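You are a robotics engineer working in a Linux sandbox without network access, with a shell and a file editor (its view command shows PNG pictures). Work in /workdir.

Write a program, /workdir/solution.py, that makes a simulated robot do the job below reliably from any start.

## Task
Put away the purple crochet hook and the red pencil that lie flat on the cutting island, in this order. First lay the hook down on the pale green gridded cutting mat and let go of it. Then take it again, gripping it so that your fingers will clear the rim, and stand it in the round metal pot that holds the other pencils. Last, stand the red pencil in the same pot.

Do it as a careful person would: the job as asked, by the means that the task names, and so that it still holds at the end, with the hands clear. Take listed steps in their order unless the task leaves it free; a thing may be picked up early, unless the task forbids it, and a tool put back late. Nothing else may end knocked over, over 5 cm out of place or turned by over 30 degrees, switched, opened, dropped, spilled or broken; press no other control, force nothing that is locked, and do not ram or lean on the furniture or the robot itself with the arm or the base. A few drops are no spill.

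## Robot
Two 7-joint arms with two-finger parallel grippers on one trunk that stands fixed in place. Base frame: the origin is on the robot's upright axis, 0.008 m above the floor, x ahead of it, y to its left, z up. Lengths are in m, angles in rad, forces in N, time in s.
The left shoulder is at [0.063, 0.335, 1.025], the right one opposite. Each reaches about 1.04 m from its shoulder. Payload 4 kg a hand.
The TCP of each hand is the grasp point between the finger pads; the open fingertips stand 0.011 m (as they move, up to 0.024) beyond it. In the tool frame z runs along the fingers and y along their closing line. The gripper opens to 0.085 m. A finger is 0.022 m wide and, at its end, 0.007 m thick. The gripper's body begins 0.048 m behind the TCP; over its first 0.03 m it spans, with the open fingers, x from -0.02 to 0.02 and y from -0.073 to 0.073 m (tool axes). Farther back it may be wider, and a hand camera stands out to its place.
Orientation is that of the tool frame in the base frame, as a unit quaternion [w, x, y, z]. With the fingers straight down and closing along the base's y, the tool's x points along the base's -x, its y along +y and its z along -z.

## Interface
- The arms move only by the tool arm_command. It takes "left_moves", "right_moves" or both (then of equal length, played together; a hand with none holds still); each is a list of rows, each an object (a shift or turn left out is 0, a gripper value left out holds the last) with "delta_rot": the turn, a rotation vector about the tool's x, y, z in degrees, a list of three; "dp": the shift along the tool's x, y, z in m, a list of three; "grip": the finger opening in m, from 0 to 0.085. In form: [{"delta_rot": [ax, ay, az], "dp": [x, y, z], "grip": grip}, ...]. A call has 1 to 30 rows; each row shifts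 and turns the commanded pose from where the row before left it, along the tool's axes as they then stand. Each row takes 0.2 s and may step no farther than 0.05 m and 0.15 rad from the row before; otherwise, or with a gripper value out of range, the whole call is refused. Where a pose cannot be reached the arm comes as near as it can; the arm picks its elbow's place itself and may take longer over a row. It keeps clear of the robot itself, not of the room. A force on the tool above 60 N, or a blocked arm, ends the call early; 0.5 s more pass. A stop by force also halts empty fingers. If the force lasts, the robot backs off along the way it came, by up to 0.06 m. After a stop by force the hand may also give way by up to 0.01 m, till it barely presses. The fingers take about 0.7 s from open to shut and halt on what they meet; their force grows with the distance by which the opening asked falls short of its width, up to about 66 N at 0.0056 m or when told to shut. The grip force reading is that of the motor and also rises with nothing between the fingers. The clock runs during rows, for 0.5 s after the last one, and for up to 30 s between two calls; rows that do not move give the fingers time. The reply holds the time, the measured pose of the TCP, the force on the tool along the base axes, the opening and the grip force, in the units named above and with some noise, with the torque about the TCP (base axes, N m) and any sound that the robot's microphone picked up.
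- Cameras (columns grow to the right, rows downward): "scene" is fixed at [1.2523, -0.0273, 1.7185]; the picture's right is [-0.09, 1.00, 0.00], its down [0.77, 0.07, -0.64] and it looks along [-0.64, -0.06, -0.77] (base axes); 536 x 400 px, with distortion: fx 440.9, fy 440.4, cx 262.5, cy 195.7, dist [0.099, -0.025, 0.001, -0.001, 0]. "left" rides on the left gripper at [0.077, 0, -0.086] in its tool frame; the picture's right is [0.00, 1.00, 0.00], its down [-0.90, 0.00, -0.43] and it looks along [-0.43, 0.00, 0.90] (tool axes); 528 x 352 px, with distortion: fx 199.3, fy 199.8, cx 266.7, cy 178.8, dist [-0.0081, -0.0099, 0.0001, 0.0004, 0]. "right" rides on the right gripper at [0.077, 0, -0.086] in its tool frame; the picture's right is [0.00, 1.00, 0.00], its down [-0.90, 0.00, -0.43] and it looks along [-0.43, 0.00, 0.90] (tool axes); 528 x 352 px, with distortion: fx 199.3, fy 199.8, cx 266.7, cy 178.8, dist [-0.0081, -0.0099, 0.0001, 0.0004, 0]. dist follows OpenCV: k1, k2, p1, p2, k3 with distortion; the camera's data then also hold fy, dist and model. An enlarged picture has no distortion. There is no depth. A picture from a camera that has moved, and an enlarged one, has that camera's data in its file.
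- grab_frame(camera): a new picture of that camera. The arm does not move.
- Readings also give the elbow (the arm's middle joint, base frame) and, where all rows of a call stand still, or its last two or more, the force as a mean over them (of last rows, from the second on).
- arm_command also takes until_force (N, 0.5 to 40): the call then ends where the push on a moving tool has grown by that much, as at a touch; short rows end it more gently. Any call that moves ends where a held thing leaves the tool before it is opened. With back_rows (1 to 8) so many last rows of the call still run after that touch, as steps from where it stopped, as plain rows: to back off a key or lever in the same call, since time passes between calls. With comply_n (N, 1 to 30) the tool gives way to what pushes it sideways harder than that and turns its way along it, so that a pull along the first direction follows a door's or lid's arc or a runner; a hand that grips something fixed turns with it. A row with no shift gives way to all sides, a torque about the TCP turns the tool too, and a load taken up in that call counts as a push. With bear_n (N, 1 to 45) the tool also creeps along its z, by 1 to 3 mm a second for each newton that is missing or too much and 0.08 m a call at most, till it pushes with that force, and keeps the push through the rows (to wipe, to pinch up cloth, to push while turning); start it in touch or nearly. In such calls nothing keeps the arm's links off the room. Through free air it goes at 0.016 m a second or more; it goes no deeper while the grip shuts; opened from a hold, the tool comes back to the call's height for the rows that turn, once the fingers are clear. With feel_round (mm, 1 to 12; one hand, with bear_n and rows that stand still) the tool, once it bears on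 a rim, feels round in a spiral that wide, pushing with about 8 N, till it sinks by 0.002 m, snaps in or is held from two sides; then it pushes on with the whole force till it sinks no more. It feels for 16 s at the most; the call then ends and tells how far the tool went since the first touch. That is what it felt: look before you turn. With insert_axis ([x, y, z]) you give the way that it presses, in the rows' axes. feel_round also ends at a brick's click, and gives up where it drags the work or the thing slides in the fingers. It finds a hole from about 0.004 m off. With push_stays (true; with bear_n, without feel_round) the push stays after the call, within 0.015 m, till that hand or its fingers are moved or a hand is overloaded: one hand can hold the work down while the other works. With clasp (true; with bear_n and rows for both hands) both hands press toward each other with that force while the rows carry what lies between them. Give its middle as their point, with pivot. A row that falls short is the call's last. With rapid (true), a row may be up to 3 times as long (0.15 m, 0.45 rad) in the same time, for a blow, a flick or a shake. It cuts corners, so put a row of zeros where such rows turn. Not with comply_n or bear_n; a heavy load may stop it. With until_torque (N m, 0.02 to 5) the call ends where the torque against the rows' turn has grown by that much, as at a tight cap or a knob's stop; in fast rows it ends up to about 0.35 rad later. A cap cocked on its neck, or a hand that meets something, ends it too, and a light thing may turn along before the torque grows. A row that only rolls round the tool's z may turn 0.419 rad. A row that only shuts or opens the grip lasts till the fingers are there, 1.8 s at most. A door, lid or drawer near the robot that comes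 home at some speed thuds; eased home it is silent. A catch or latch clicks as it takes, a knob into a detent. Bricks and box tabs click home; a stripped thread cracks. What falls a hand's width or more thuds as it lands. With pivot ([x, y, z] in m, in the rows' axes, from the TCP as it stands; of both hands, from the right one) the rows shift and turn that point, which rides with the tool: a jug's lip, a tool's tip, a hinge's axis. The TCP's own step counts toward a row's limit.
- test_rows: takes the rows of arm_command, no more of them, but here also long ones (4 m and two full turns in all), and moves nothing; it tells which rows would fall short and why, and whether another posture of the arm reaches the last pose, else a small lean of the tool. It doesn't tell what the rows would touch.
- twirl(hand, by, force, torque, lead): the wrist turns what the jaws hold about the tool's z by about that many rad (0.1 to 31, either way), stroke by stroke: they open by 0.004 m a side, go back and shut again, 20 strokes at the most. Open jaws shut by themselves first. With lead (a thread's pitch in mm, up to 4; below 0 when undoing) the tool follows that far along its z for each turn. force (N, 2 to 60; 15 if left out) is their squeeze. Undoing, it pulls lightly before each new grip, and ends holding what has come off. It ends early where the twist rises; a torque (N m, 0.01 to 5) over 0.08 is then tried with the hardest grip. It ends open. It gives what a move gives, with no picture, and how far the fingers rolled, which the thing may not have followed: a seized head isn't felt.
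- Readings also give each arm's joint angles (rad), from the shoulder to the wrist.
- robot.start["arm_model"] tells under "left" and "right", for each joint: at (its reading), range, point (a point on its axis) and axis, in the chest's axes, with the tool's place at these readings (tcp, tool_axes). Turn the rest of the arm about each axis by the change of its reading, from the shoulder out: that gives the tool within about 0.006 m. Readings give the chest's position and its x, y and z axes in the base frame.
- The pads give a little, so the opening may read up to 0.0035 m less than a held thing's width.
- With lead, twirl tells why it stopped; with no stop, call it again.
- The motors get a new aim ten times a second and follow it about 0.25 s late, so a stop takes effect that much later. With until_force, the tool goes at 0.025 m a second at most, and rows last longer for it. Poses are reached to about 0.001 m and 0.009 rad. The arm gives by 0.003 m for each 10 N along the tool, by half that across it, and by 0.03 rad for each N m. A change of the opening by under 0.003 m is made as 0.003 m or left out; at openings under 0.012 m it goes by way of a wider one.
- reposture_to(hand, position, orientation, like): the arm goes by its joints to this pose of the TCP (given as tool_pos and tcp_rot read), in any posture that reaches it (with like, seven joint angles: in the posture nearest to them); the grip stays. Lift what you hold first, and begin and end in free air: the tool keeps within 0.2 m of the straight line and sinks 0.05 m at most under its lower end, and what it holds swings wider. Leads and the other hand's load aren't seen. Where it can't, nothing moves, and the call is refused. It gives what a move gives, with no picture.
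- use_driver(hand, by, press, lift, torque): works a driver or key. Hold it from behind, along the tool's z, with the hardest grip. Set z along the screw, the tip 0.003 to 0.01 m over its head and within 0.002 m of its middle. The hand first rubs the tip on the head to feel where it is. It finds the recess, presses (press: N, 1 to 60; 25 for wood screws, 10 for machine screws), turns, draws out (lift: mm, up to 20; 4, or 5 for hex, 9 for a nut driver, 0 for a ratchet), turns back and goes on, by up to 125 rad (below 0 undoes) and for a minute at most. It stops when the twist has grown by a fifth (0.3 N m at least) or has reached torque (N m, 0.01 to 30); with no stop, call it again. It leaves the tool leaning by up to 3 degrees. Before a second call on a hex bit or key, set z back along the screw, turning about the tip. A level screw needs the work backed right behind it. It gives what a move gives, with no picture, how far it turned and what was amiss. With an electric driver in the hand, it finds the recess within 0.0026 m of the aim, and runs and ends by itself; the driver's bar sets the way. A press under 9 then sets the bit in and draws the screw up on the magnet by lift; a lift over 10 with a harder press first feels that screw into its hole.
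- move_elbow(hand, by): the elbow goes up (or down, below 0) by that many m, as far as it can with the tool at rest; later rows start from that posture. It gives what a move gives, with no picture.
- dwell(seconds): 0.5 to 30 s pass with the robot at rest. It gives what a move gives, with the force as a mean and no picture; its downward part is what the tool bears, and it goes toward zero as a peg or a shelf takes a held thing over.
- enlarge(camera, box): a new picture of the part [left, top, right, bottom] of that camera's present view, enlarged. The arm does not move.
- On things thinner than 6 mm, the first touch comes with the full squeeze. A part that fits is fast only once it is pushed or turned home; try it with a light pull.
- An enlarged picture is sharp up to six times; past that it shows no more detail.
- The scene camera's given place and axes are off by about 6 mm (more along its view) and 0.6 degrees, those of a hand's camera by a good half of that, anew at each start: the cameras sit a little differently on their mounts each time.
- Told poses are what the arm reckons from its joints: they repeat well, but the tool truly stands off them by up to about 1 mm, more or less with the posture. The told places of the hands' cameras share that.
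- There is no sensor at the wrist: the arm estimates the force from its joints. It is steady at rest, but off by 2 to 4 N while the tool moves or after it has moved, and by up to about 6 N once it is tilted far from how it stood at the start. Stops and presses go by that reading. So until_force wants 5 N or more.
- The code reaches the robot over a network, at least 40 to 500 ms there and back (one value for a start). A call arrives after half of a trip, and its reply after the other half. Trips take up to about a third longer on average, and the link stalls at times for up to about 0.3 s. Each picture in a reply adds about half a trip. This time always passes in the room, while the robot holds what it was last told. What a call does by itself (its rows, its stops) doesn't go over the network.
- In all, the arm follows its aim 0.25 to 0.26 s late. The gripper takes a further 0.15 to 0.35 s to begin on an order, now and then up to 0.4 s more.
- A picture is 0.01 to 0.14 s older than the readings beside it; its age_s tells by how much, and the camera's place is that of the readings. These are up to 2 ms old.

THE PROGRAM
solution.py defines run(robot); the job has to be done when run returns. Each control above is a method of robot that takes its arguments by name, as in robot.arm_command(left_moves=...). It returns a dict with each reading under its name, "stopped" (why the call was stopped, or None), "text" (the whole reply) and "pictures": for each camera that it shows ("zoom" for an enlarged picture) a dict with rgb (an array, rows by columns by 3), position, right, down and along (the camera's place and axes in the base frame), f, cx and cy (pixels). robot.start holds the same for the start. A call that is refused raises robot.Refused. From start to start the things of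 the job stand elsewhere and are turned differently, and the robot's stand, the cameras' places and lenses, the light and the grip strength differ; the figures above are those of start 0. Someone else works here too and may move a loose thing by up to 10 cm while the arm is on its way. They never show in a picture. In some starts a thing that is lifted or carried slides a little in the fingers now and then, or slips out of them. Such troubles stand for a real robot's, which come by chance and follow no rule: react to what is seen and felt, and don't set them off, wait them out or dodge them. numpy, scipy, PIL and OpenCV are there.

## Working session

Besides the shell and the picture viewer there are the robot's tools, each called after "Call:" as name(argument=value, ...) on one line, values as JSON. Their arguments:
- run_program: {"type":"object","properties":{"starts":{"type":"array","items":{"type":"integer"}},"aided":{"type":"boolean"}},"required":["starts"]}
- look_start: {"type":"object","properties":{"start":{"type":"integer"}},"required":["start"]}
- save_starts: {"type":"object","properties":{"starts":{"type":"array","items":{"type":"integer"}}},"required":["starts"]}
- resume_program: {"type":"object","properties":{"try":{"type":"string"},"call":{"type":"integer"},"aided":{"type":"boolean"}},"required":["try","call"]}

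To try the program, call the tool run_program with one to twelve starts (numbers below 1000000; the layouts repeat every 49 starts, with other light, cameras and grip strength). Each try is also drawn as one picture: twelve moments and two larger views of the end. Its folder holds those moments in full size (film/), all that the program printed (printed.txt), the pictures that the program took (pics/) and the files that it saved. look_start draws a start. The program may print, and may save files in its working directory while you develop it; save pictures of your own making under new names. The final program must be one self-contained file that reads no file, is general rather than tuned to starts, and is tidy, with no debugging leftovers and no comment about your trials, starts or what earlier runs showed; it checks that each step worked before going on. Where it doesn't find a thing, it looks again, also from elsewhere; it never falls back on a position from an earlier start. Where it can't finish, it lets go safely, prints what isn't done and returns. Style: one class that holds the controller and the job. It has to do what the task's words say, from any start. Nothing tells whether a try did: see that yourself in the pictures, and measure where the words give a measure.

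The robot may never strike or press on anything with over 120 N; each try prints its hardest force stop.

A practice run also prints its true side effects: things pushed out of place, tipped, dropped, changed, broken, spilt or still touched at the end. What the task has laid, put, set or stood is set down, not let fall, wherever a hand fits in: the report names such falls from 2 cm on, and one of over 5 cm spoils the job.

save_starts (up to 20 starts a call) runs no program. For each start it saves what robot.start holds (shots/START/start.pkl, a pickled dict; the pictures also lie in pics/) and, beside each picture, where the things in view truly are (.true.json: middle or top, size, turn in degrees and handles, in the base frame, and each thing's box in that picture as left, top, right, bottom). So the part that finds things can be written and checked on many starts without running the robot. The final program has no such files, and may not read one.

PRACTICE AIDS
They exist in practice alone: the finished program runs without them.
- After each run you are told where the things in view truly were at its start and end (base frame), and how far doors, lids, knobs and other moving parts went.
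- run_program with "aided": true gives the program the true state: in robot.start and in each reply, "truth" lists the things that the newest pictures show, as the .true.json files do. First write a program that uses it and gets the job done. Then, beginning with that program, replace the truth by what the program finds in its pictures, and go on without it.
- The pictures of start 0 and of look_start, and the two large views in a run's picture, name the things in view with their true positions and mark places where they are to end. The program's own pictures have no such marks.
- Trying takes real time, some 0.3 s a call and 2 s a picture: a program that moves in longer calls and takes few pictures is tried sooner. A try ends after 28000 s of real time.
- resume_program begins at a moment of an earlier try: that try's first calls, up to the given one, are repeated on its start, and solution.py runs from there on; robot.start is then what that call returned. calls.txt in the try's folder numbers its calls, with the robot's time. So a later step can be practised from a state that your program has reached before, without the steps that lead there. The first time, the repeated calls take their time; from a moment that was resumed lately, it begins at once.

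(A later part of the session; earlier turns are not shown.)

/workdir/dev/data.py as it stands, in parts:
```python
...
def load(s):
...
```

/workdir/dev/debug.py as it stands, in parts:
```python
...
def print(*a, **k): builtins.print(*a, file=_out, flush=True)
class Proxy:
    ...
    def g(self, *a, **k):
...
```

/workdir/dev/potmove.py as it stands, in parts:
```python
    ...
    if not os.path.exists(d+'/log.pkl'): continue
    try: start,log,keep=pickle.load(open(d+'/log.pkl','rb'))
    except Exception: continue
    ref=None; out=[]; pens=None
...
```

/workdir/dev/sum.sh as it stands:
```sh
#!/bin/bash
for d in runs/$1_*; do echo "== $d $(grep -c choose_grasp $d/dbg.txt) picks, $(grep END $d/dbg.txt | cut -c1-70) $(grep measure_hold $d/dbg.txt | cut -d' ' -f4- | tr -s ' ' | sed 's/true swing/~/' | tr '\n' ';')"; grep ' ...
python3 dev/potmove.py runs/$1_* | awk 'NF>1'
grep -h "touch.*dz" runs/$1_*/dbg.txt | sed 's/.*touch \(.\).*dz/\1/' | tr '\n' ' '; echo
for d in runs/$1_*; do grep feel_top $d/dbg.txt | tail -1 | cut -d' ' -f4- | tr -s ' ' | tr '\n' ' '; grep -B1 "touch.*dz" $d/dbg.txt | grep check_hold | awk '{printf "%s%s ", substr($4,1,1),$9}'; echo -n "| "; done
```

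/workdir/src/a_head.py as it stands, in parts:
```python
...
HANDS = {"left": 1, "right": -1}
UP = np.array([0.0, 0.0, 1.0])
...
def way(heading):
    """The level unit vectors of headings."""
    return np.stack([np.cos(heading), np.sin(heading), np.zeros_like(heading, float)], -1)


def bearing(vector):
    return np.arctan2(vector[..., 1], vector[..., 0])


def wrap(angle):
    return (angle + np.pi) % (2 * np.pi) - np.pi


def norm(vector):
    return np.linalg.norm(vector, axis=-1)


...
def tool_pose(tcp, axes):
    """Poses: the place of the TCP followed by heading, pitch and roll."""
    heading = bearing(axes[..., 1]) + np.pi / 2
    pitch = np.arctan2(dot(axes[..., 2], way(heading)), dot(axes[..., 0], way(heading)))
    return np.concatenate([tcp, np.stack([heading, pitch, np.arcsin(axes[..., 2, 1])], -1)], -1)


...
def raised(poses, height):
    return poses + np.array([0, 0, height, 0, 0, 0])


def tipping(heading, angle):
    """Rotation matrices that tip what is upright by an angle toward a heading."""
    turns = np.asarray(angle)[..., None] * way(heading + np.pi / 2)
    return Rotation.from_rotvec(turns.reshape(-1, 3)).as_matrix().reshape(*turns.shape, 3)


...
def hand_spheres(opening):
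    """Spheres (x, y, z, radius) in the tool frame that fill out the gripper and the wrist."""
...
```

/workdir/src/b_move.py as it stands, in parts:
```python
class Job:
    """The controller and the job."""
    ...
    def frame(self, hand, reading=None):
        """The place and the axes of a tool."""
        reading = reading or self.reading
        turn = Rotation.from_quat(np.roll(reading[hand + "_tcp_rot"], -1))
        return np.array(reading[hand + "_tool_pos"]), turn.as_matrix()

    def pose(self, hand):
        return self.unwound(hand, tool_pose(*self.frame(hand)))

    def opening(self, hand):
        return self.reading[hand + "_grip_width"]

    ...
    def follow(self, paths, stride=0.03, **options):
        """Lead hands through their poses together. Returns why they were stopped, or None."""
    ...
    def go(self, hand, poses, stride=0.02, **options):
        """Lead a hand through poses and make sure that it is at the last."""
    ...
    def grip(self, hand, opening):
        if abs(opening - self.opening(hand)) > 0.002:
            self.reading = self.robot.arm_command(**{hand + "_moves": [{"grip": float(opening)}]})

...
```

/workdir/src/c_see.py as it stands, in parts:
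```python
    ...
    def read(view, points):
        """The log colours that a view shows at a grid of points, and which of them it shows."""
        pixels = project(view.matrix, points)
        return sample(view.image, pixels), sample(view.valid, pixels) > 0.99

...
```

```bash
cd /workdir && dev/sum.sh 026 130 | grep -v "MOVED\|untangle\|not where it was" | cut -c1-260 | sed 's/standing.*cpu/cpu/'; echo; python3 dev/skid.py runs/026_* | cut -c5-170
```

```text
== runs/026_start120 8 picks, END 493.1 249 cpu 58.798153441 hook True [-0.92 0.47] ~ 0.7;pencil True [-0. 0.47] ~ 0.6;
[65 134] !! /lay/travel: stopped in row 9 (left hand): the held thing left the tool
[187 365] !! /stand/travel: the right arm has no way to its goal right hand would fall short: row 18 (row 18: joint 1 at its end (
[189 370] !! /stand/travel: stopped in row 5 (right hand): the held thing left the tool
   FINAL hook [  4. -32.  17.] span 0.146 80    FINAL pencil [25. 22. 23.] span 0.158 14 
== runs/026_start53 5 picks, END 381.8 174 cpu 47.870479633 hook True [-0.23 0.49] ~ 0.4;pencil True [-0.23 0.5 ] ~ 0.0;
   FINAL hook [-18.  29.  16.] span 0.145 90    FINAL pencil [-17. -30.  23.] span 0.158 13 
== runs/026_start54 4 picks, END 255.9 137 cpu 48.295151755 hook True [-0.69 0.5 ] ~ -0.6;pencil True [0.69 0.42] ~ 0.3;
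   FINAL hook [3. 1. 5.] span 0.122 53    FINAL pencil [-25. -23.  23.] span 0.159 13 
== runs/026_start57 5 picks, END 313.1 177 cpu 52.880612294 hook True [-0.69 0.5 ] ~ 0.5;pencil True [0.23 0.5 ] ~ 0.4;
   FINAL hook [-21. -25.  16.] span 0.145 78    FINAL pencil [34. -9. 22.] span 0.158 15 
== runs/026_start60 4 picks, END 299.2 147 cpu 54.616237045 hook True [-0.46 0.48] ~ 0.9;pencil True [-0.46 0.46] ~ -0.5;
   FINAL hook [-20. -18.  17.] span 0.146 82    FINAL pencil [ 28. -20.  23.] span 0.158 14 
== runs/026_start61 8 picks, END 582.3 388 cpu 174.34984729 hook True [-0.69 0.5 ] ~ -0.2;
[98 177] !! /lay/travel: stopped in row 15 (right hand): the held thing left the tool
[180 312] !! /stand/travel: stopped in row 17 (right hand): the held thing left the tool
[204 349] !! /stand/travel: stopped in row 23 (right hand): the held thing left the tool
[248 393] !! /locate: the pencil was not found 
[295 452] !! /locate: the pencil was not found 
[339 506] !! /locate: the pencil was not found 
[383 560] !! /locate: the pencil was not found 
Not done: the pencil does not stand in the pot.
   FINAL hook [-20. -18.  17.] span 0.146 82    FINAL hook [-20. -18.  17.] span 0.146 82 
== runs/026_start62 8 picks, END 465.3 249 cpu 63.652608994 hook True [-0.46 0.48] ~ -0.7;pencil True [1.38 0.48] ~ 1.3;
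[67 130] !! /stand/travel: stopped in row 4 (left hand): the held thing left the tool
[92 173] !! /pick: stopped in row 4 (left hand): the held thing left the tool
[177 337] !! /stand/travel: stopped in row 6 (left hand): the held thing left the tool
   FINAL hook [-18. -27.  16.] span 0.144 90    FINAL pencil [-23.  25.  23.] span 0.158 13 
== runs/026_start63 4 picks, END 348.6 151 cpu 44.390507127 hook True [0.46 0.5 ] ~ -0.2;pencil True [0.23 0.48] ~ -0.3;
   FINAL hook [ 22. -25.  16.] span 0.144 76    FINAL pencil [-4. 31. 21.] span 0.156 18 
== runs/026_start64 4 picks, END 287.3 149 cpu 44.801423212 hook True [-0.46 0.49] ~ -0.5;pencil True [-0. 0.46] ~ -0.1;
   FINAL hook [-15. -29.  16.] span 0.145 104    FINAL pencil [-27.  21.  23.] span 0.158 13 
== runs/026_start65 5 picks, END 347.6 163 cpu 58.586006868 hook True [-0.69 0.5 ] ~ 0.4;pencil True [-0.23 0.46] ~ 0.0;
   FINAL hook [ 31. -13.  17.] span 0.145 76    FINAL pencil [-26. -22.  23.] span 0.158 13 
== runs/026_start68 8 picks, END 432.8 246 cpu 58.313918152 hook True [0.46 0.5 ] ~ 2.0;pencil True [0.69 0.43] ~ -0.3;
[47 87] !! /pick: stopped in row 4 (right hand): the held thing left the tool
[72 126] !! /pick: stopped in row 4 (left hand): the held thing left the tool
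[97 168] !! /pick: stopped in row 4 (left hand): the held thing left the tool
[193 339] !! /pick: the grip missed the pencil 
   FINAL hook [-19. -28.  16.] span 0.144 77    FINAL pencil [-11.  32.  23.] span 0.158 13 
== runs/026_start71 7 picks, END 415.0 226 cpu 52.884047454 hook True [-0.46 0.48] ~ 1.9;pencil True [0.92 0.5 ] ~ 1.7;
[89 159] !! /pick: stopped in row 4 (right hand): the held thing left the tool
   FINAL hook [  4. -33.  18.] span 0.147 80    FINAL pencil [-24.  26.  23.] span 0.158 14 
runs/026_start120 118 /stand/touch pen [ 2. -2.  0.]
runs/026_start57 89 /stand/touch pen [-2. -2.  1.]
runs/026_start62 233 /stand/touch pen [-1.  2.  0.]
runs/026_start63 133 /stand pen [-3.  0.  0.]
runs/026_start64 74 /stand pot [-1. -1.  1.] 0 1 | 74 /stand pen [-2. -5.  1.] | 74 /stand pen [-4. -1.  1.] | 75 /stand pot [ 1. -1. -1.] -2 0 | 75 /stand pen [ 2. -2.  0.] | 75 /stand pen [ 0. -2. -1.] | 75 /stand pen [ 2. -1. -1.]
runs/026_start71 125 /stand pen [ 2. -1.  0.] | 126 /stand/touch pen [1. 2. 0.]
T 2.3 T -1.4 T -0.1 F -2.4 T 0.3 F -3.6 T -0.8 F -3.1 T 0.0 T -1.1 T 1.2 T 1.3 F -2.3 F -2.2 F -3.3 F -2.1 F -2.2 T 0.0 F -3.0 T 0.9 F -3.5 T 4.8 F -2.9 
[ 0.4 -0.1 0.6 0.3 0. 0.6 -0.1 0. ] h-0.2 p2.2 | [-1.2 -0.2 -0.5 0.1] h1.5 p4.6 | [-0.5 -0.5 -0.6 -0.6] h0.7 p4.1 | [-0.5 -0.4 -0.5 -0.5] h2.2 p3.8 | [-0.4 -0.2 1. 0.7] h1.0 p1.6 | [-0.3 -0.3 0.9 -0.3 1.4 0.6 1.1] h0.0 | [-0.1 0.6 0.6 0.6 -0.1 0.2 0.3 0.5] h-0

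start120 c H(4,-31)r31 f0 t79 s146 > H(4,-31)r31 f3 t79 s146 > (4,-32)r32 f0 t80 s146
start120 p H(18,17)r25 f0 t8 s160 > H(17,17)r24 f2 t9 s160 > (25,22)r33 f0 t14 s158
start53 c H(-10,29)r31 f-0 t85 s147 > H(-10,29)r31 f2 t85 s146 > (-15,26)r30 f-0 t90 s146 > (-18,29)r34 f-0 t90 s145
start53 p H(-17,-29)r34 f-0 t12 s158 > (-17,-30)r34 f-0 t13 s158
start54 c H(19,-17)r25 f-0 t82 s146 > H(19,-16)r25 f2 t82 s146 > (3,0)r3 f-0 t53 s123 > (3,0)r3 f-0 t53 s122
start54 p H(-25,-23)r34 f-1 t13 s159 > (-25,-23)r34 f-1 t13 s159
start57 c H(-18,-25)r31 f0 t80 s146 > H(-18,-24)r30 f2 t80 s145 > (-21,-25)r33 f0 t78 s145
start57 p H(22,-15)r27 f0 t8 s160 > (34,-9)r35 f-1 t15 s158
start60 c H(-20,-17)r26 f0 t82 s146 > H(-20,-17)r26 f2 t82 s146 > (-21,-18)r28 f0 t82 s146
start60 p H(21,-20)r29 f0 t11 s159 > H(21,-21)r30 f0 t11 s159 > H(21,-21)r30 f1 t11 s159 > (27,-20)r34 f0 t14 s158
start61 c H(-20,-18)r27 f0 t82 s146 > H(-20,-17)r26 f2 t82 s146 > (-20,-18)r27 f0 t82 s146
start62 c H(-15,-21)r26 f0 t90 s147 > H(-15,-20)r25 f2 t90 s146 > (-15,-22)r27 f0 t90 s146
start62 p H(-23,25)r34 f0 t13 s158 > (-23,25)r34 f0 t13 s158
start63 c H(20,-18)r27 f-0 t82 s146 > (22,-25)r33 f-0 t76 s144
start63 p H(23,24)r33 f1 t13 s158 > (23,25)r34 f-1 t14 s158 > (-4,31)r31 f-1 t18 s156
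start64 c H(-12,-24)r27 f0 t98 s146 > (-16,-31)r35 f1 t105 s144 > (-15,-31)r34 f0 t104 s145
start64 p H(-27,20)r34 f0 t12 s159 > (-27,21)r34 f0 t13 s158
start65 c H(23,-11)r25 f0 t82 s147 > H(23,-11)r25 f3 t82 s146 > (31,-13)r34 f0 t76 s145
start65 p H(-28,-20)r34 f0 t13 s158 > (-26,-22)r34 f0 t13 s158
start68 c H(-16,-20)r26 f0 t84 s146 > H(-16,-19)r25 f2 t84 s147 > (-19,-28)r34 f0 t77 s144
start68 p H(-11,29)r31 f0 t11 s159 > (-11,32)r34 f0 t13 s158
start71 c H(4,-32)r32 f0 t80 s147 > H(4,-32)r32 f2 t80 s146 > (4,-33)r33 f0 t80 s147
start71 p H(-23,24)r33 f0 t12 s158 > (-24,26)r35 f0 t14 s158
```

```bash
cd /workdir && cat > dev/slips.py <<'E'
import pickle,numpy as np,sys,os
for d in sys.argv[1:]:
    if not os.path.exists(d+'/log.pkl'): continue
    start,log,keep=pickle.load(open(d+'/log.pkl','rb'))
    pot=None; t0=0; white=None; o=[]
    def rod(r,name):
        c=[t for t in r.get('truth',[]) if t['name']==name and (name!='pencil' or abs(t['size'][2]-.16)<.001 and (t['tilt']>20 or np.linalg.norm((t['centre']-pot))>.06))]
        return np.array(c[0]['centre']) if c else None
    w0=0.08
    for i,(n,k,r,tag) in enumerate(log):
        for t in r.get('truth',[]):
            if t['name']=='pencil pot' and 'centre' in t: pot=np.array(t['centre'])
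        if 'clock' not in r or pot is None: continue
        if tag=='/pick/touch': h=min(('left','right'),key=lambda h:r[h+'_tool_pos'][2]); armed=True
        if tag=='/pick' and 'h' in dir() and armed and .003<r[h+'_grip_width']<.0135:
            t0=r['clock']; p0=np.array(r[h+'_tool_pos']); w=r[h+'_grip_width']; name='pencil' if .007<w<.01 else 'crochet hook'; armed=False
        if 'left the tool' in (r.get('stopped') or ''):
            p=np.array(r[h+'_tool_pos']); e=[rod(l[2],name) for l in log[i:i+14]]; e=[x for x in e if x is not None]
            print(d[5:],i+1,tag,name[0],'t+%.1f'%(r['clock']-t0),'moved %.2f h %.2f'%(np.linalg.norm((p-p0)[:2]),p[2]-p0[2]),'tcp-pot',(p-pot)[:2].round(2),'landed-tcp',(e[-1]-p)[:2].round(2) if e else None, 'z%.3f'%(e[-1][2]-pot[2]+.06) if e else '')
E
python3 dev/slips.py runs/01[246]_* runs/02[126]_*
```

```text
012_start7 115 /lay p t+8.8 moved 0.16 h 0.01 tcp-pot [0.21 0.01] landed-tcp [-0.01 -0.04] z0.004Traceback (most recent call last):
  File "/workdir/dev/slips.py", line 4, in <module>
    start,log,keep=pickle.load(open(d+'/log.pkl','rb'))
                   ~~~~~~~~~~~^^^^^^^^^^^^^^^^^^^^^^^^^
EOFError: Ran out of input
```

View /workdir/runs/026_start61/film.png

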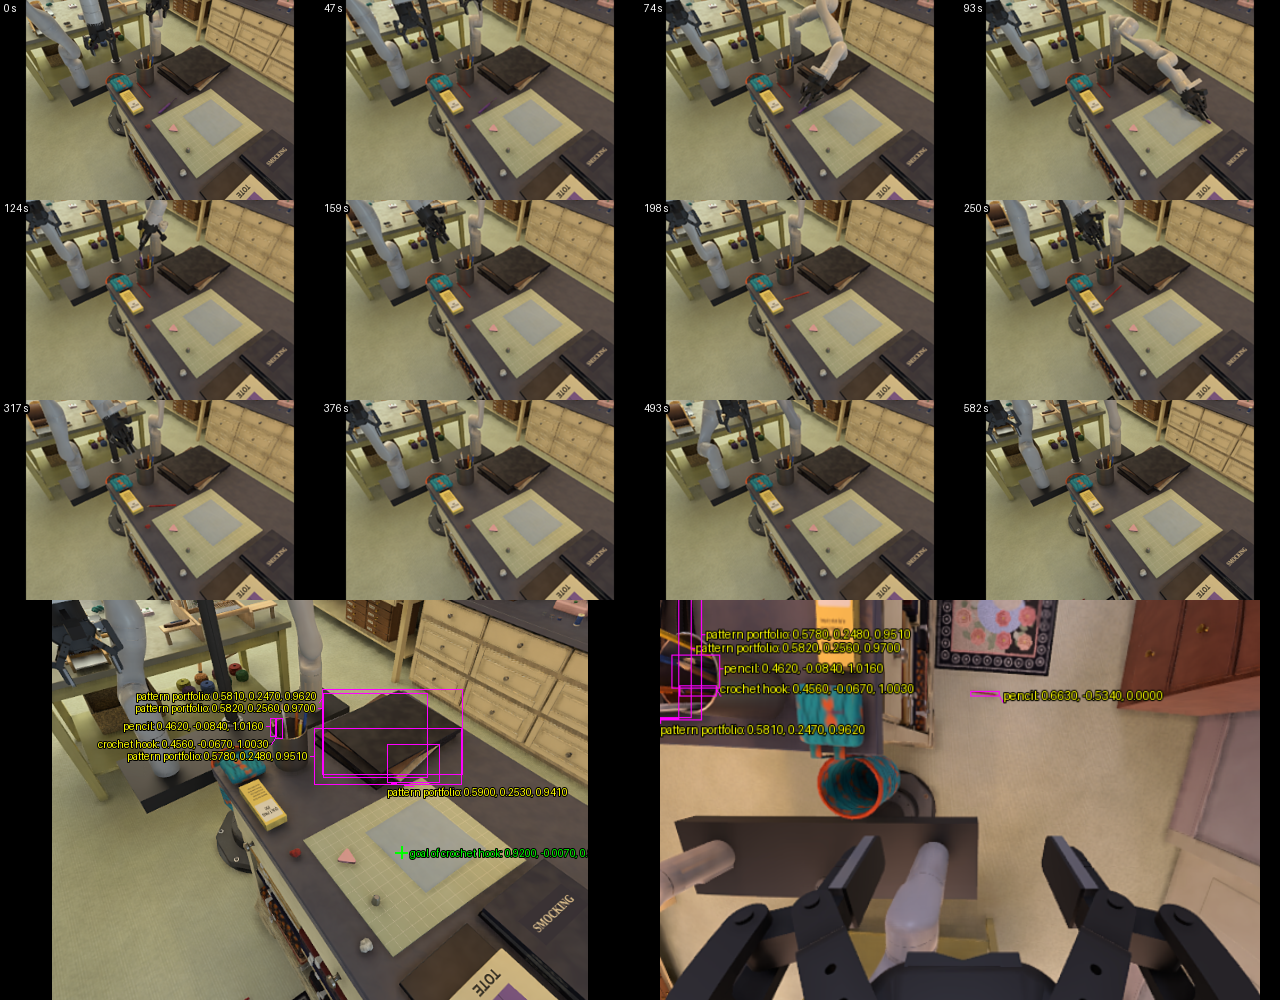

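```bash
cd /workdir && sed -i "s|    if not os.path.exists(d+'/log.pkl'): continue|    if not os.path.exists(d+'/log.pkl') or os.path.getsize(d+'/log.pkl')<1000: continue|" dev/slips.py && python3 dev/slips.py runs/01[246]_* runs/02[126]_* 2>&1 | tail -50; grep "choose_grasp\|confirm p" runs/026_start61/dbg.txt | tail -4 | cut -c1-120; python3 - <<'E'
import pickle,numpy as np
start,log,keep=pickle.load(open('/workdir/runs/026_start61/log.pkl','rb'))
for i in range(200,207):
    n,k,r,tag=log[i-1]
    if 'clock' in r: print(i,tag,r['clock'],r['right_tool_pos'],r['right_tcp_rot'],r['right_grip_width'],[(t['centre'],t['tilt']) for t in r['truth'] if t['name']=='pencil' and t['tilt']>20], r['text'].split('\n')[-1][:100] if r['stopped'] else '')
E
```

```text
012_start7 115 /lay p t+8.8 moved 0.16 h 0.01 tcp-pot [0.21 0.01] landed-tcp [-0.01 -0.04] z0.004
Traceback (most recent call last):
  File "/workdir/dev/slips.py", line 4, in <module>
    start,log,keep=pickle.load(open(d+'/log.pkl','rb'))
                   ~~~~~~~~~~~^^^^^^^^^^^^^^^^^^^^^^^^^
EOFError: Ran out of input
[169 292] choose_grasp pencil right reach 0.141 turn 180 pitch 40 roll 0 [0.  5.9]
[173 299] confirm pencil [ 0.9612 -0.1033  0.9327  3.0618  0.    ] [0.99 0.36] err al -2.4 ac -0.3 z -0.3 an -0.6
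[192 323] choose_grasp pencil right reach 0.141 turn 180 pitch 30 roll 0 [0.3 9.6]
[197 334] confirm pencil [ 0.7428 -0.0323  0.9302 -2.1496  0.    ] [0.99 1.25] err al -2.9 ac -0.7 z 0.2 an 0.8
200 /pick 339.7 [0.6646, -0.152, 0.9543] [-0.121, 0.849, 0.459, 0.231] 0.0248 [([0.698, -0.102, 0.93], 90)] 
201 /pick 341.8 [0.6646, -0.152, 0.9545] [-0.121, 0.849, 0.459, 0.231] 0.0087 [([0.698, -0.103, 0.93], 90)] 
202 /pick 343.2 [0.6644, -0.152, 0.9893] [-0.121, 0.849, 0.459, 0.231] 0.0087 [([0.698, -0.103, 0.964], 90)] 
204 /stand/travel 349.1 [0.5906, -0.1009, 1.2254] [0.346, 0.451, 0.818, -0.084] 0.0 [([0.677, -0.403, 0.358], 44)] stopped in row 23 (right hand): the held thing left the tool; the commanded pose is now the measured
205 /recover 350.5 [0.5903, -0.1007, 1.225] [0.347, 0.451, 0.818, -0.085] 0.0161 [([0.663, -0.534, 0.0], 90)] 
```

```bash
cd /workdir && python3 - <<'E'
s=open('dev/slips.py').read()
s=s.replace("    start,log,keep=pickle.load(open(d+'/log.pkl','rb'))","    try: start,log,keep=pickle.load(open(d+'/log.pkl','rb'))\n    except Exception: continue")
open('dev/slips.py','w').write(s)
E
python3 dev/slips.py runs/01[246]_* runs/02[126]_* 2>&1 | tail -50
```

```text
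012_start7 115 /lay p t+8.8 moved 0.16 h 0.01 tcp-pot [0.21 0.01] landed-tcp [-0.01 -0.04] z0.004
016_start21 44 /lay/travel c t+3.6 moved 0.01 h 0.04 tcp-pot [ 0.22 -0.03] landed-tcp [-0.02  0.05] z0.005
016_start21 68 /lay/travel c t+4.6 moved 0.02 h 0.05 tcp-pot [ 0.21 -0.03] landed-tcp [-0.02  0.07] z0.005
016_start21 109 /stand/travel c t+7.3 moved 0.17 h 0.18 tcp-pot [ 0.17 -0.06] landed-tcp [0.05 0.02] z0.005
016_start28 47 /lay/travel c t+3.9 moved 0.09 h 0.05 tcp-pot [ 0.06 -0.28] landed-tcp [-0.04  0.02] z0.005
016_start28 90 /pick c t+1.5 moved 0.00 h 0.04 tcp-pot [-0.08 -0.31] landed-tcp [ 0.07 -0.  ] z0.008
016_start28 122 /stand/travel c t+4.4 moved 0.06 h 0.08 tcp-pot [-0.09 -0.25] landed-tcp [ 0.06 -0.02] z0.005
021_start29 138 /stand/travel p t+3.9 moved 0.12 h 0.12 tcp-pot [-0.08 -0.34] landed-tcp [ 0.06 -0.03] z0.007
021_start68 46 /lay/travel c t+3.1 moved 0.01 h 0.04 tcp-pot [ 0.11 -0.06] landed-tcp [-0.    0.01] z0.005
021_start71 83 /pick c t+1.6 moved 0.00 h 0.04 tcp-pot [0.03 0.41] landed-tcp [0.03 0.06] z0.009
022_start50 98 /lay/travel p t+8.0 moved 0.21 h 0.04 tcp-pot [0.31 0.03] landed-tcp [-0.06 -0.08] z0.004
022_start50 122 /stand/travel p t+4.5 moved 0.07 h 0.13 tcp-pot [ 0.16 -0.09] landed-tcp [0.02 0.01] z0.017
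022_start56 112 /lay/travel p t+8.3 moved 0.13 h 0.03 tcp-pot [ 0.18 -0.  ] landed-tcp [ 0.01 -0.05] z0.004
022_start56 139 /stand/travel p t+4.4 moved 0.01 h 0.06 tcp-pot [ 0.19 -0.11] landed-tcp [0.   0.06] z0.004
022_start59 69 /pick c t+1.7 moved 0.00 h 0.04 tcp-pot [-0.04 -0.48] landed-tcp [ 0.04 -0.05] z0.008
022_start71 130 /pick c t+1.8 moved 0.00 h 0.04 tcp-pot [0.05 0.4 ] landed-tcp [0.03 0.06] z0.009
026_start120 65 /lay/travel c t+5.0 moved 0.13 h 0.04 tcp-pot [0.2  0.58] landed-tcp [-0.07 -0.06] z0.009
026_start120 189 /stand/travel p t+6.2 moved 0.13 h 0.08 tcp-pot [0.03 0.39] landed-tcp [0.08 0.07] z0.007
026_start61 98 /lay/travel p t+6.6 moved 0.10 h 0.07 tcp-pot [0.16 0.01] landed-tcp [-0.01 -0.04] z0.004
026_start61 180 /stand/travel p t+6.2 moved 0.16 h 0.15 tcp-pot [ 0.18 -0.08] landed-tcp [0.04 0.02] z0.004
026_start61 204 /stand/travel p t+7.3 moved 0.09 h 0.27 tcp-pot [ 0.11 -0.05] landed-tcp [ 0.07 -0.43] z-0.926
026_start62 67 /stand/travel c t+4.0 moved 0.08 h 0.11 tcp-pot [-0.11 -0.24] landed-tcp [ 0.06 -0.07] z0.009
026_start62 92 /pick c t+1.5 moved 0.00 h 0.04 tcp-pot [-0.12 -0.28] landed-tcp [ 0.06 -0.02] z0.009
026_start62 177 /stand/travel p t+4.3 moved 0.08 h 0.12 tcp-pot [-0.06 -0.33] landed-tcp [ 0.03 -0.08] z0.008
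026_start68 47 /pick c t+1.7 moved 0.00 h 0.03 tcp-pot [ 0.1 -0.1] landed-tcp [0.   0.04] z0.005
026_start68 72 /pick c t+1.7 moved 0.00 h 0.03 tcp-pot [ 0.1  -0.11] landed-tcp [0.01 0.05] z0.005
026_start68 97 /pick c t+1.7 moved 0.00 h 0.03 tcp-pot [ 0.11 -0.05] landed-tcp [-0. -0.] z0.005
026_start71 89 /pick c t+1.6 moved 0.00 h 0.04 tcp-pot [0.11 0.48] landed-tcp [0.06 0.05] z0.009
```

```bash
cd /workdir && grep -h "dz" runs/026_start54/dbg.txt runs/022_start5[234]/dbg.txt runs/026_start64/dbg.txt | cut -c1-110; cat > dev/exp.sh <<'E'
#!/bin/bash
cat src/a_head.py src/b_move.py src/c_see.py src/d_plan.py src/e_steps.py > solution.py
cat >> solution.py <<F
STEPS = "$*".split()
F
cat >> solution.py <<'F'
def run(robot):
    j=Job.__new__(Job); j.robot=robot; j.reading=robot.start; j.shoulders={h:np.array([0.063,0.335*s,1.025]) for h,s in HANDS.items()}
    h=min(HANDS,key=lambda h:j.pose(h)[2]); name='pencil' if j.opening(h)>.007 else 'crochet hook'; S={}; ims=[]
    def show(tag):
        r=robot.enlarge(camera=h,box=[166,60,366,300]); T=r['truth']; ims.append(cv2.resize(r['pictures']['zoom']['rgb'],(300,360)))
        for t in T:
            if t['name']=='pencil pot' and 'centre' in t: S['pot']=np.array(t['centre'])
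        print(tag,j.opening(h),j.reading[h+'_contact_force'],[(((t['centre']-S['pot'])*1000).round().tolist(),t['yaw'],t['tilt'],round(1000*np.diff(t['foot_top_z'])[0])) for t in T if t['name']==name and (name!='pencil' or abs(t['size'][2]-.16)<.001)])
    show('start')
    for s in STEPS:
        v=float(s[1:])
        if s[0]=='u': j.go(h,raised(j.pose(h),v/1000))
        if s[0]=='o': j.grip(h,j.opening(h)+v/1000)
        if s[0]=='w': j.reading=robot.dwell(seconds=v)
        if s[0]=='l':
            tcp,ax=j.frame(h); pin=tcp+ax@np.array([-.009,0,.022]); az=bearing(pin-S['pot']); foot=S['pot']-.056*UP+.01*way(az)
            R=tipping(az,v); j.follow({h:tool_pose(foot+R@(tcp-foot),R@ax)},0.004)
        show(s)
    cv2.imwrite('exp.jpg',np.hstack(ims)[...,::-1])
F
E
chmod +x dev/exp.sh; dev/exp.sh u2 o3 o3 o3 w2
```

```text
[68 130] touch True [ 0.469 -0.044  1.086  2.616 -0.74   0.022] F[1.4, -1.7, 3.7] dz 0.3
[120 228] touch False [ 0.405 -0.061  1.089  2.979 -0.672  0.161] F[1.2, -0.8, 1.9] dz -3.6
[68 129] touch True [ 0.425 -0.048  1.078  0.872 -0.502  0.   ] F[1.6, 0.0, 1.8] dz 0.6
[122 225] touch False [ 0.467 -0.062  1.081 -2.631 -0.342  0.2  ] F[-2.5, 2.2, 3.1] dz -3.6
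[74 170] touch False [ 0.658  0.258  1.085  2.271 -0.676  0.002] F[0.4, -0.6, 7.2] dz -2.0
[130 294] touch False [ 0.664  0.177  1.085 -2.096 -0.852 -0.001] F[-0.5, -1.2, 5.3] dz -3.2
[71 131] touch True [ 0.468 -0.036  1.087  2.615 -0.722  0.002] F[1.6, -1.4, 2.9] dz 1.0
[144 270] touch False [ 0.419 -0.061  1.085 -2.615 -0.85   0.025] F[-1.6, -0.7, -0.9] dz -5.4
[73 143] touch False [ 0.695  0.165  1.066 -1.921 -0.838  0.002] F[-0.6, -0.9, 4.6] dz -2.1
[132 261] touch False [ 0.674  0.263  1.073  1.76  -0.689  0.137] F[-0.7, 0.4, 1.5] dz -2.2
```

Call:
resume_program(try="026_start54", call=68, aided=true)

```text
start 54: the program ran to its end; ended at 140 s after 11 calls; force stops 0; side effects: none; picture: runs/027_start54/film.png
truly, at the start (base frame, m): crochet hook middle [0.607, 0.002, 0.944], turned 70.0 degrees; cutting mat top [0.906, 0.0, 0.941], turned -95.0 degrees; pencil middle [0.516, -0.092, 0.942], turned -94.0 degrees; pencil middle [0.483, 0.002, 1.034], turned -95.0 degrees; pencil middle [0.447, 0.004, 1.022], turned -95.0 degrees; pencil middle [0.424, -0.018, 1.026], turned -95.0 degrees; pencil middle [0.5, -0.025, 1.03], turned -95.0 degrees; pencil pot middle [0.461, -0.03, 0.999], turned -95.0 degrees; pencil middle [0.448, -0.065, 1.029], turned -95.0 degrees; pencil middle [0.47, -0.066, 1.025], turned -96.0 degrees; pattern portfolio middle [0.574, 0.262, 0.975], turned -81.0 degrees; pattern portfolio middle [0.575, 0.271, 0.983], turned -93.0 degrees; pattern portfolio middle [0.572, 0.264, 0.964], turned -91.0 degrees; pattern portfolio middle [0.576, 0.253, 0.945], turned -88.0 degrees; pattern portfolio middle [0.583, 0.268, 0.954], turned -80.0 degrees; thread catcher middle [0.331, -0.141, 0.81], turned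 -95.0 degrees
truly, at the end (base frame, m): crochet hook middle [0.464, -0.03, 1.004], turned -131.0 degrees; cutting mat top [0.906, 0.0, 0.941], turned -95.0 degrees; pencil middle [0.516, -0.092, 0.942], turned -94.0 degrees; pencil middle [0.448, -0.065, 1.029], turned -96.0 degrees; pencil middle [0.47, -0.066, 1.025], turned -96.0 degrees; pencil middle [0.5, -0.025, 1.03], turned -95.0 degrees; pencil middle [0.483, 0.002, 1.034], turned -95.0 degrees; pencil middle [0.424, -0.018, 1.026], turned -95.0 degrees; pencil middle [0.447, 0.004, 1.022], turned -95.0 degrees; pencil pot middle [0.461, -0.03, 0.999], turned -95.0 degrees; pin box middle [0.566, -0.201, 0.951], turned -95.0 degrees; thread catcher middle [0.331, -0.141, 0.81], turned -95.0 degrees; pattern portfolio middle [0.574, 0.262, 0.975], turned -81.0 degrees; pattern portfolio middle [0.576, 0.253, 0.945], turned -88.0 degrees; pattern portfolio middle [0.572, 0.264, 0.964], turned -91.0 degrees; pattern portfolio middle [0.575, 0.271, 0.983], turned -93.0 degrees
truly, parts that move: near island drawer slides from 0 (shut) to 312 (open) mm: 0 at the start, 0 to 0 on the way, 0 at the end
start 0.0061 [1.4, -1.7, 3.7] [([19.0, -17.0, 17.0], -120.0, 82, 146)]
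u2 0.0061 [1.1, -1.7, 1.8] [([19.0, -16.0, 19.0], -120.0, 82, 146)]
o3 0.0101 [1.1, -1.8, 2.0] [([21.0, -17.0, 16.0], -123.0, 80, 145)]
o3 0.0127 [1.0, -1.7, 1.9] [([3.0, 0.0, 5.0], -131.0, 53, 122)]
o3 0.016 [0.9, -1.6, 2.0] [([3.0, 0.0, 5.0], -131.0, 53, 122)]
w2 0.016 [0.9, -1.7, 2.0] [([3.0, 0.0, 5.0], -131.0, 53, 122)]
```

View /workdir/runs/027_start54/exp.jpg

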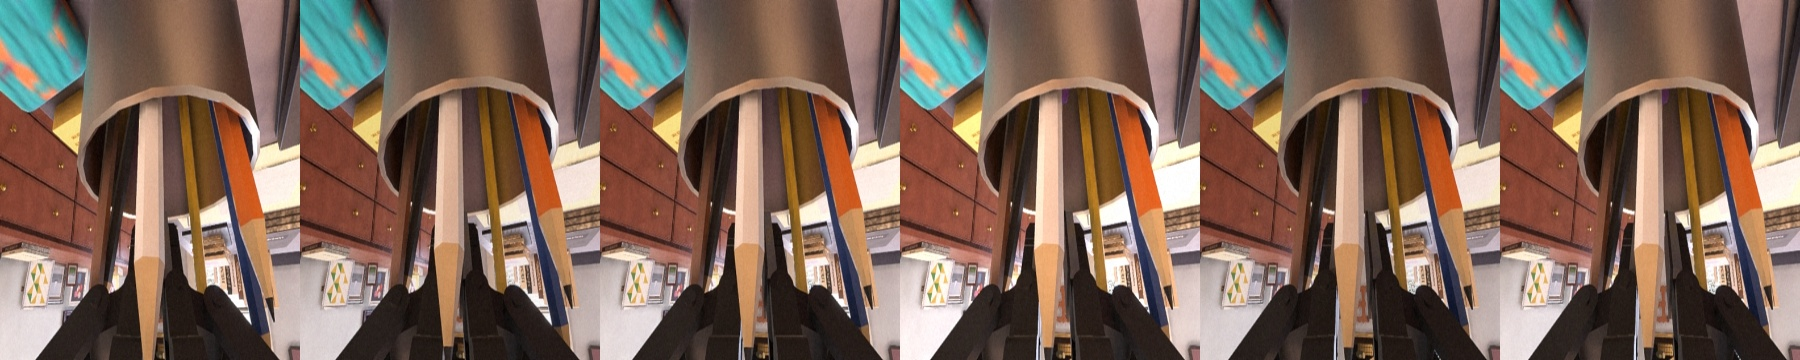

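```bash
cd /workdir && dev/exp.sh l0.06 l0.05 o8 w5
```

```text
(no output)
```

Call:
resume_program(try="026_start54", call=68, aided=true)

```text
start 54: the program ran to its end; ended at 142 s after 9 calls; force stops 0; side effects: none; picture: runs/028_start54/film.png
truly, at the start (base frame, m): crochet hook middle [0.607, 0.002, 0.944], turned 70.0 degrees; cutting mat top [0.906, 0.0, 0.941], turned -95.0 degrees; pencil middle [0.516, -0.092, 0.942], turned -94.0 degrees; pencil middle [0.483, 0.002, 1.034], turned -95.0 degrees; pencil middle [0.447, 0.004, 1.022], turned -95.0 degrees; pencil middle [0.424, -0.018, 1.026], turned -95.0 degrees; pencil middle [0.5, -0.025, 1.03], turned -95.0 degrees; pencil pot middle [0.461, -0.03, 0.999], turned -95.0 degrees; pencil middle [0.448, -0.065, 1.029], turned -95.0 degrees; pencil middle [0.47, -0.066, 1.025], turned -96.0 degrees; pattern portfolio middle [0.574, 0.262, 0.975], turned -81.0 degrees; pattern portfolio middle [0.575, 0.271, 0.983], turned -93.0 degrees; pattern portfolio middle [0.572, 0.264, 0.964], turned -91.0 degrees; pattern portfolio middle [0.576, 0.253, 0.945], turned -88.0 degrees; pattern portfolio middle [0.583, 0.268, 0.954], turned -80.0 degrees; thread catcher middle [0.331, -0.141, 0.81], turned -95.0 degrees
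truly, at the end (base frame, m): crochet hook middle [0.487, -0.051, 1.014], turned -124.0 degrees; cutting mat top [0.906, 0.0, 0.941], turned -95.0 degrees; pencil pot top [0.462, -0.032, 0.943], turned -95.0 degrees; pencil middle [0.516, -0.092, 0.942], turned -93.0 degrees; pencil middle [0.47, -0.068, 1.025], turned -107.0 degrees; pencil middle [0.501, -0.025, 1.03], turned -94.0 degrees; pencil middle [0.448, -0.065, 1.028], turned -87.0 degrees; pencil middle [0.487, -0.002, 1.034], turned -94.0 degrees; pencil middle [0.425, -0.02, 1.026], turned -95.0 degrees; pencil middle [0.447, 0.002, 1.022], turned -95.0 degrees; pencil pot middle [0.462, -0.032, 0.999], turned -95.0 degrees; pin box middle [0.566, -0.201, 0.951], turned -95.0 degrees; thread catcher middle [0.331, -0.141, 0.81], turned -95.0 degrees; thread tangle middle [0.745, -0.222, 0.946], turned -33.0 degrees; pattern portfolio middle [0.574, 0.262, 0.975], turned -81.0 degrees; pattern portfolio middle [0.576, 0.253, 0.945], turned -88.0 degrees
start 0.0061 [1.4, -1.7, 3.7] [([19.0, -17.0, 17.0], -120.0, 82, 146)]
l0.06 0.0061 [0.1, 0.1, 4.2] [([22.0, -20.0, 16.0], -120.0, 78, 145)]
l0.05 0.0061 [-0.5, -0.4, 3.9] [([23.0, -21.0, 16.0], -120.0, 75, 144)]
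o8 0.0141 [0.5, -0.2, 2.3] [([25.0, -19.0, 15.0], -124.0, 75, 143)]
w5 0.0141 [0.7, -0.4, 1.6] [([25.0, -19.0, 15.0], -124.0, 75, 143)]
```

```bash
cd /workdir && ./build.sh && cat > dev/clear.py <<'E'
import pickle,sys,os,numpy as np
exec(''.join(open('src/'+f).read() for f in ('a_head.py','b_move.py')))
for d in sys.argv[1:]:
    try: start,log,keep=pickle.load(open(d+'/log.pkl','rb'))
    except Exception: continue
    pot=None; pens={}
    def get(r):
        return [t for t in r.get('truth',[]) if t['name']=='pencil' and t['tilt']<12 and t['foot_top_z'][0]<pot[2]+.006 and norm((t['centre']-pot)[:2])>.0355]
    j=Job.__new__(Job)
    for i,(n,k,r,tag) in enumerate(log):
        for t in r.get('truth',[]):
            if t['name']=='pencil pot' and 'centre' in t and '/stand' not in tag[-12:] : pot=np.array(t['centre'])-.06*UP
        if pot is not None and i<45 and len(get(r))>=len(pens): pens=get(r)
        if tag=='/stand/touch' and i+1<len(log) and log[i+1][3]!=tag:
            h=min(('left','right'),key=lambda h:r[h+'_tool_pos'][2]); w=r[h+'_grip_width']; name='pencil' if w>.007 else 'crochet hook'
            tcp,ax=j.frame(h,r); S=[]
            for t in pens:
                c=np.array(t['centre']); u=np.sin(.15)*way(bearing(c-pot))+np.cos(.15)*UP; S.append(c+np.linspace(-.5,.5,100)[:,None]*t['size'][2]*u)
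            S=np.vstack(S); T=cKDTree(S); sp=hand_spheres(w+.008); C=tcp+sp[:,:3]@ax.T; g,ix=T.query(C); g=g-.0045-sp[:,3]; b=np.argmin(g)
            rim=(np.hypot(norm((C-pot)[:,:2])-.0505,np.maximum(C[:,2]-pot[2]-.12,0))-sp[:,3]).min()
            c=[np.array(t['centre']) for t in r['truth'] if t['name']==name and min(norm(np.array(t['centre'])-p['centre']) for p in pens)>.007]
            o=''
            if c:
                pin=tcp+ax@[-.008,0,.021]; u=(pin-c[0])/norm(pin-c[0]); L=.16 if name=='pencil' else .146; s=np.linspace(0,L,50)
                rad=np.where(s<.09,.006,.003) if L<.15 else np.full(50,.0045); gg=T.query(c[0]+(s-L/2)[:,None]*u)[0]-.0045-rad
                az=np.sort(wrap(np.array([bearing(p['centre']-pot) for p in pens])-bearing(c[0]-pot)))
                o='rod %.1f at %.0f nb %.0f %.0f gap-head %.0f'%(gg.min()*1000,1000*s[gg.argmin()],np.degrees(az[az<0].max()),np.degrees(az[az>0].min()),np.degrees(wrap(bearing(c[0]-pot)-tool_pose(tcp,ax)[3])))
            print(d[5:],i+1,name[0],len(pens),'hand %.1f sph z%.0f stem h%.0f rim %.1f'%(g[b]*1000,sp[b,2]*1000,1000*(S[ix[b],2]-pot[2]),rim*1000),o)
E
python3 dev/clear.py runs/022_* runs/026_*
```

```text
1362 solution.py
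022_start120 175 c 4 hand 0.4 sph z-28 stem h171 rim 22.0 rod 15.2 at 0 nb -61 144 gap-head 160
022_start49 75 c 4 hand 12.4 sph z10 stem h144 rim 8.2 rod 10.5 at 0 nb -52 153 gap-head 3
022_start49 130 p 4 hand 9.5 sph z20 stem h139 rim 26.7 rod 9.7 at 3 nb -19 37 gap-head 174
022_start50 69 c 4 hand 8.8 sph z-28 stem h163 rim 21.9 rod 14.0 at 0 nb -67 138 gap-head 179
022_start50 166 p 4 hand 7.6 sph z-54 stem h171 rim 25.0 rod 14.5 at 3 nb -157 48 gap-head 169
022_start52 68 c 4 hand 8.8 sph z-28 stem h162 rim 19.0 rod 14.3 at 0 nb -58 149 gap-head 179
022_start52 122 p 4 hand 14.1 sph z20 stem h138 rim 6.8 rod 13.2 at 23 nb -166 41 gap-head 128
022_start53 74 c 4 hand 10.8 sph z10 stem h141 rim 6.6 rod 7.1 at 0 nb -46 159 gap-head -3
022_start53 130 p 4 hand 8.2 sph z10 stem h144 rim 8.5 rod 13.8 at 3 nb -159 47 gap-head -0
022_start54 71 c 4 hand 6.4 sph z-54 stem h170 rim 22.4 rod 11.9 at 0 nb -164 41 gap-head 177
022_start54 144 p 4 hand 15.3 sph z10 stem h142 rim 4.2 rod 16.8 at 0 nb -61 144 gap-head 13
022_start55 72 c 4 hand 1.6 sph z-28 stem h179 rim 19.6 rod 8.0 at 0 nb -160 46 gap-head -168
022_start55 132 p 4 hand 17.5 sph z20 stem h139 rim 11.5 rod 7.8 at 3 nb -36 170 gap-head -123
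022_start56 83 c 4 hand 12.5 sph z-46 stem h187 rim 22.9 rod 12.7 at 0 nb -50 154 gap-head -168
022_start56 171 p 4 hand 5.9 sph z20 stem h139 rim 24.1 rod 3.7 at 0 nb -24 26 gap-head 180
022_start57 73 c 4 hand 8.4 sph z-28 stem h163 rim 23.2 rod 15.2 at 0 nb -65 140 gap-head -173
022_start57 127 p 4 hand 9.4 sph z-28 stem h163 rim 25.4 rod 15.8 at 0 nb -158 47 gap-head 161
022_start58 73 c 4 hand 11.7 sph z10 stem h144 rim 8.5 rod 9.8 at 0 nb -48 157 gap-head 1
022_start58 136 p 4 hand 14.5 sph z20 stem h139 rim 9.1 rod 10.2 at 46 nb -170 33 gap-head 43
022_start59 105 c 4 hand 7.4 sph z-46 stem h163 rim 22.3 rod 7.2 at 0 nb -173 34 gap-head 174
022_start59 163 p 4 hand 20.5 sph z20 stem h142 rim 11.1 rod 10.4 at 3 nb -37 170 gap-head -112
022_start71 163 c 4 hand -3.8 sph z-28 stem h171 rim 15.6 rod 12.4 at 0 nb -66 140 gap-head 165
026_start120 118 c 4 hand 3.8 sph z-19 stem h168 rim 12.2 rod 15.4 at 0 nb -68 137 gap-head 148Traceback (most recent call last):
  File "/workdir/dev/clear.py", line 27, in <module>
    o='rod %.1f at %.0f nb %.0f %.0f gap-head %.0f'%(gg.min()*1000,1000*s[gg.argmin()],np.degrees(az[az<0].max()),np.degrees(az[az>0].min()),np.degrees(wrap(bearing(c[0]-pot)-tool_pose(tcp,ax)[3])))
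                                                                                                  ~~~~~~~~~~~~^^
    return umr_maximum(a, axis, None, out, keepdims, initial, where)
ValueError: zero-size array to reduction operation maximum which has no identity
```

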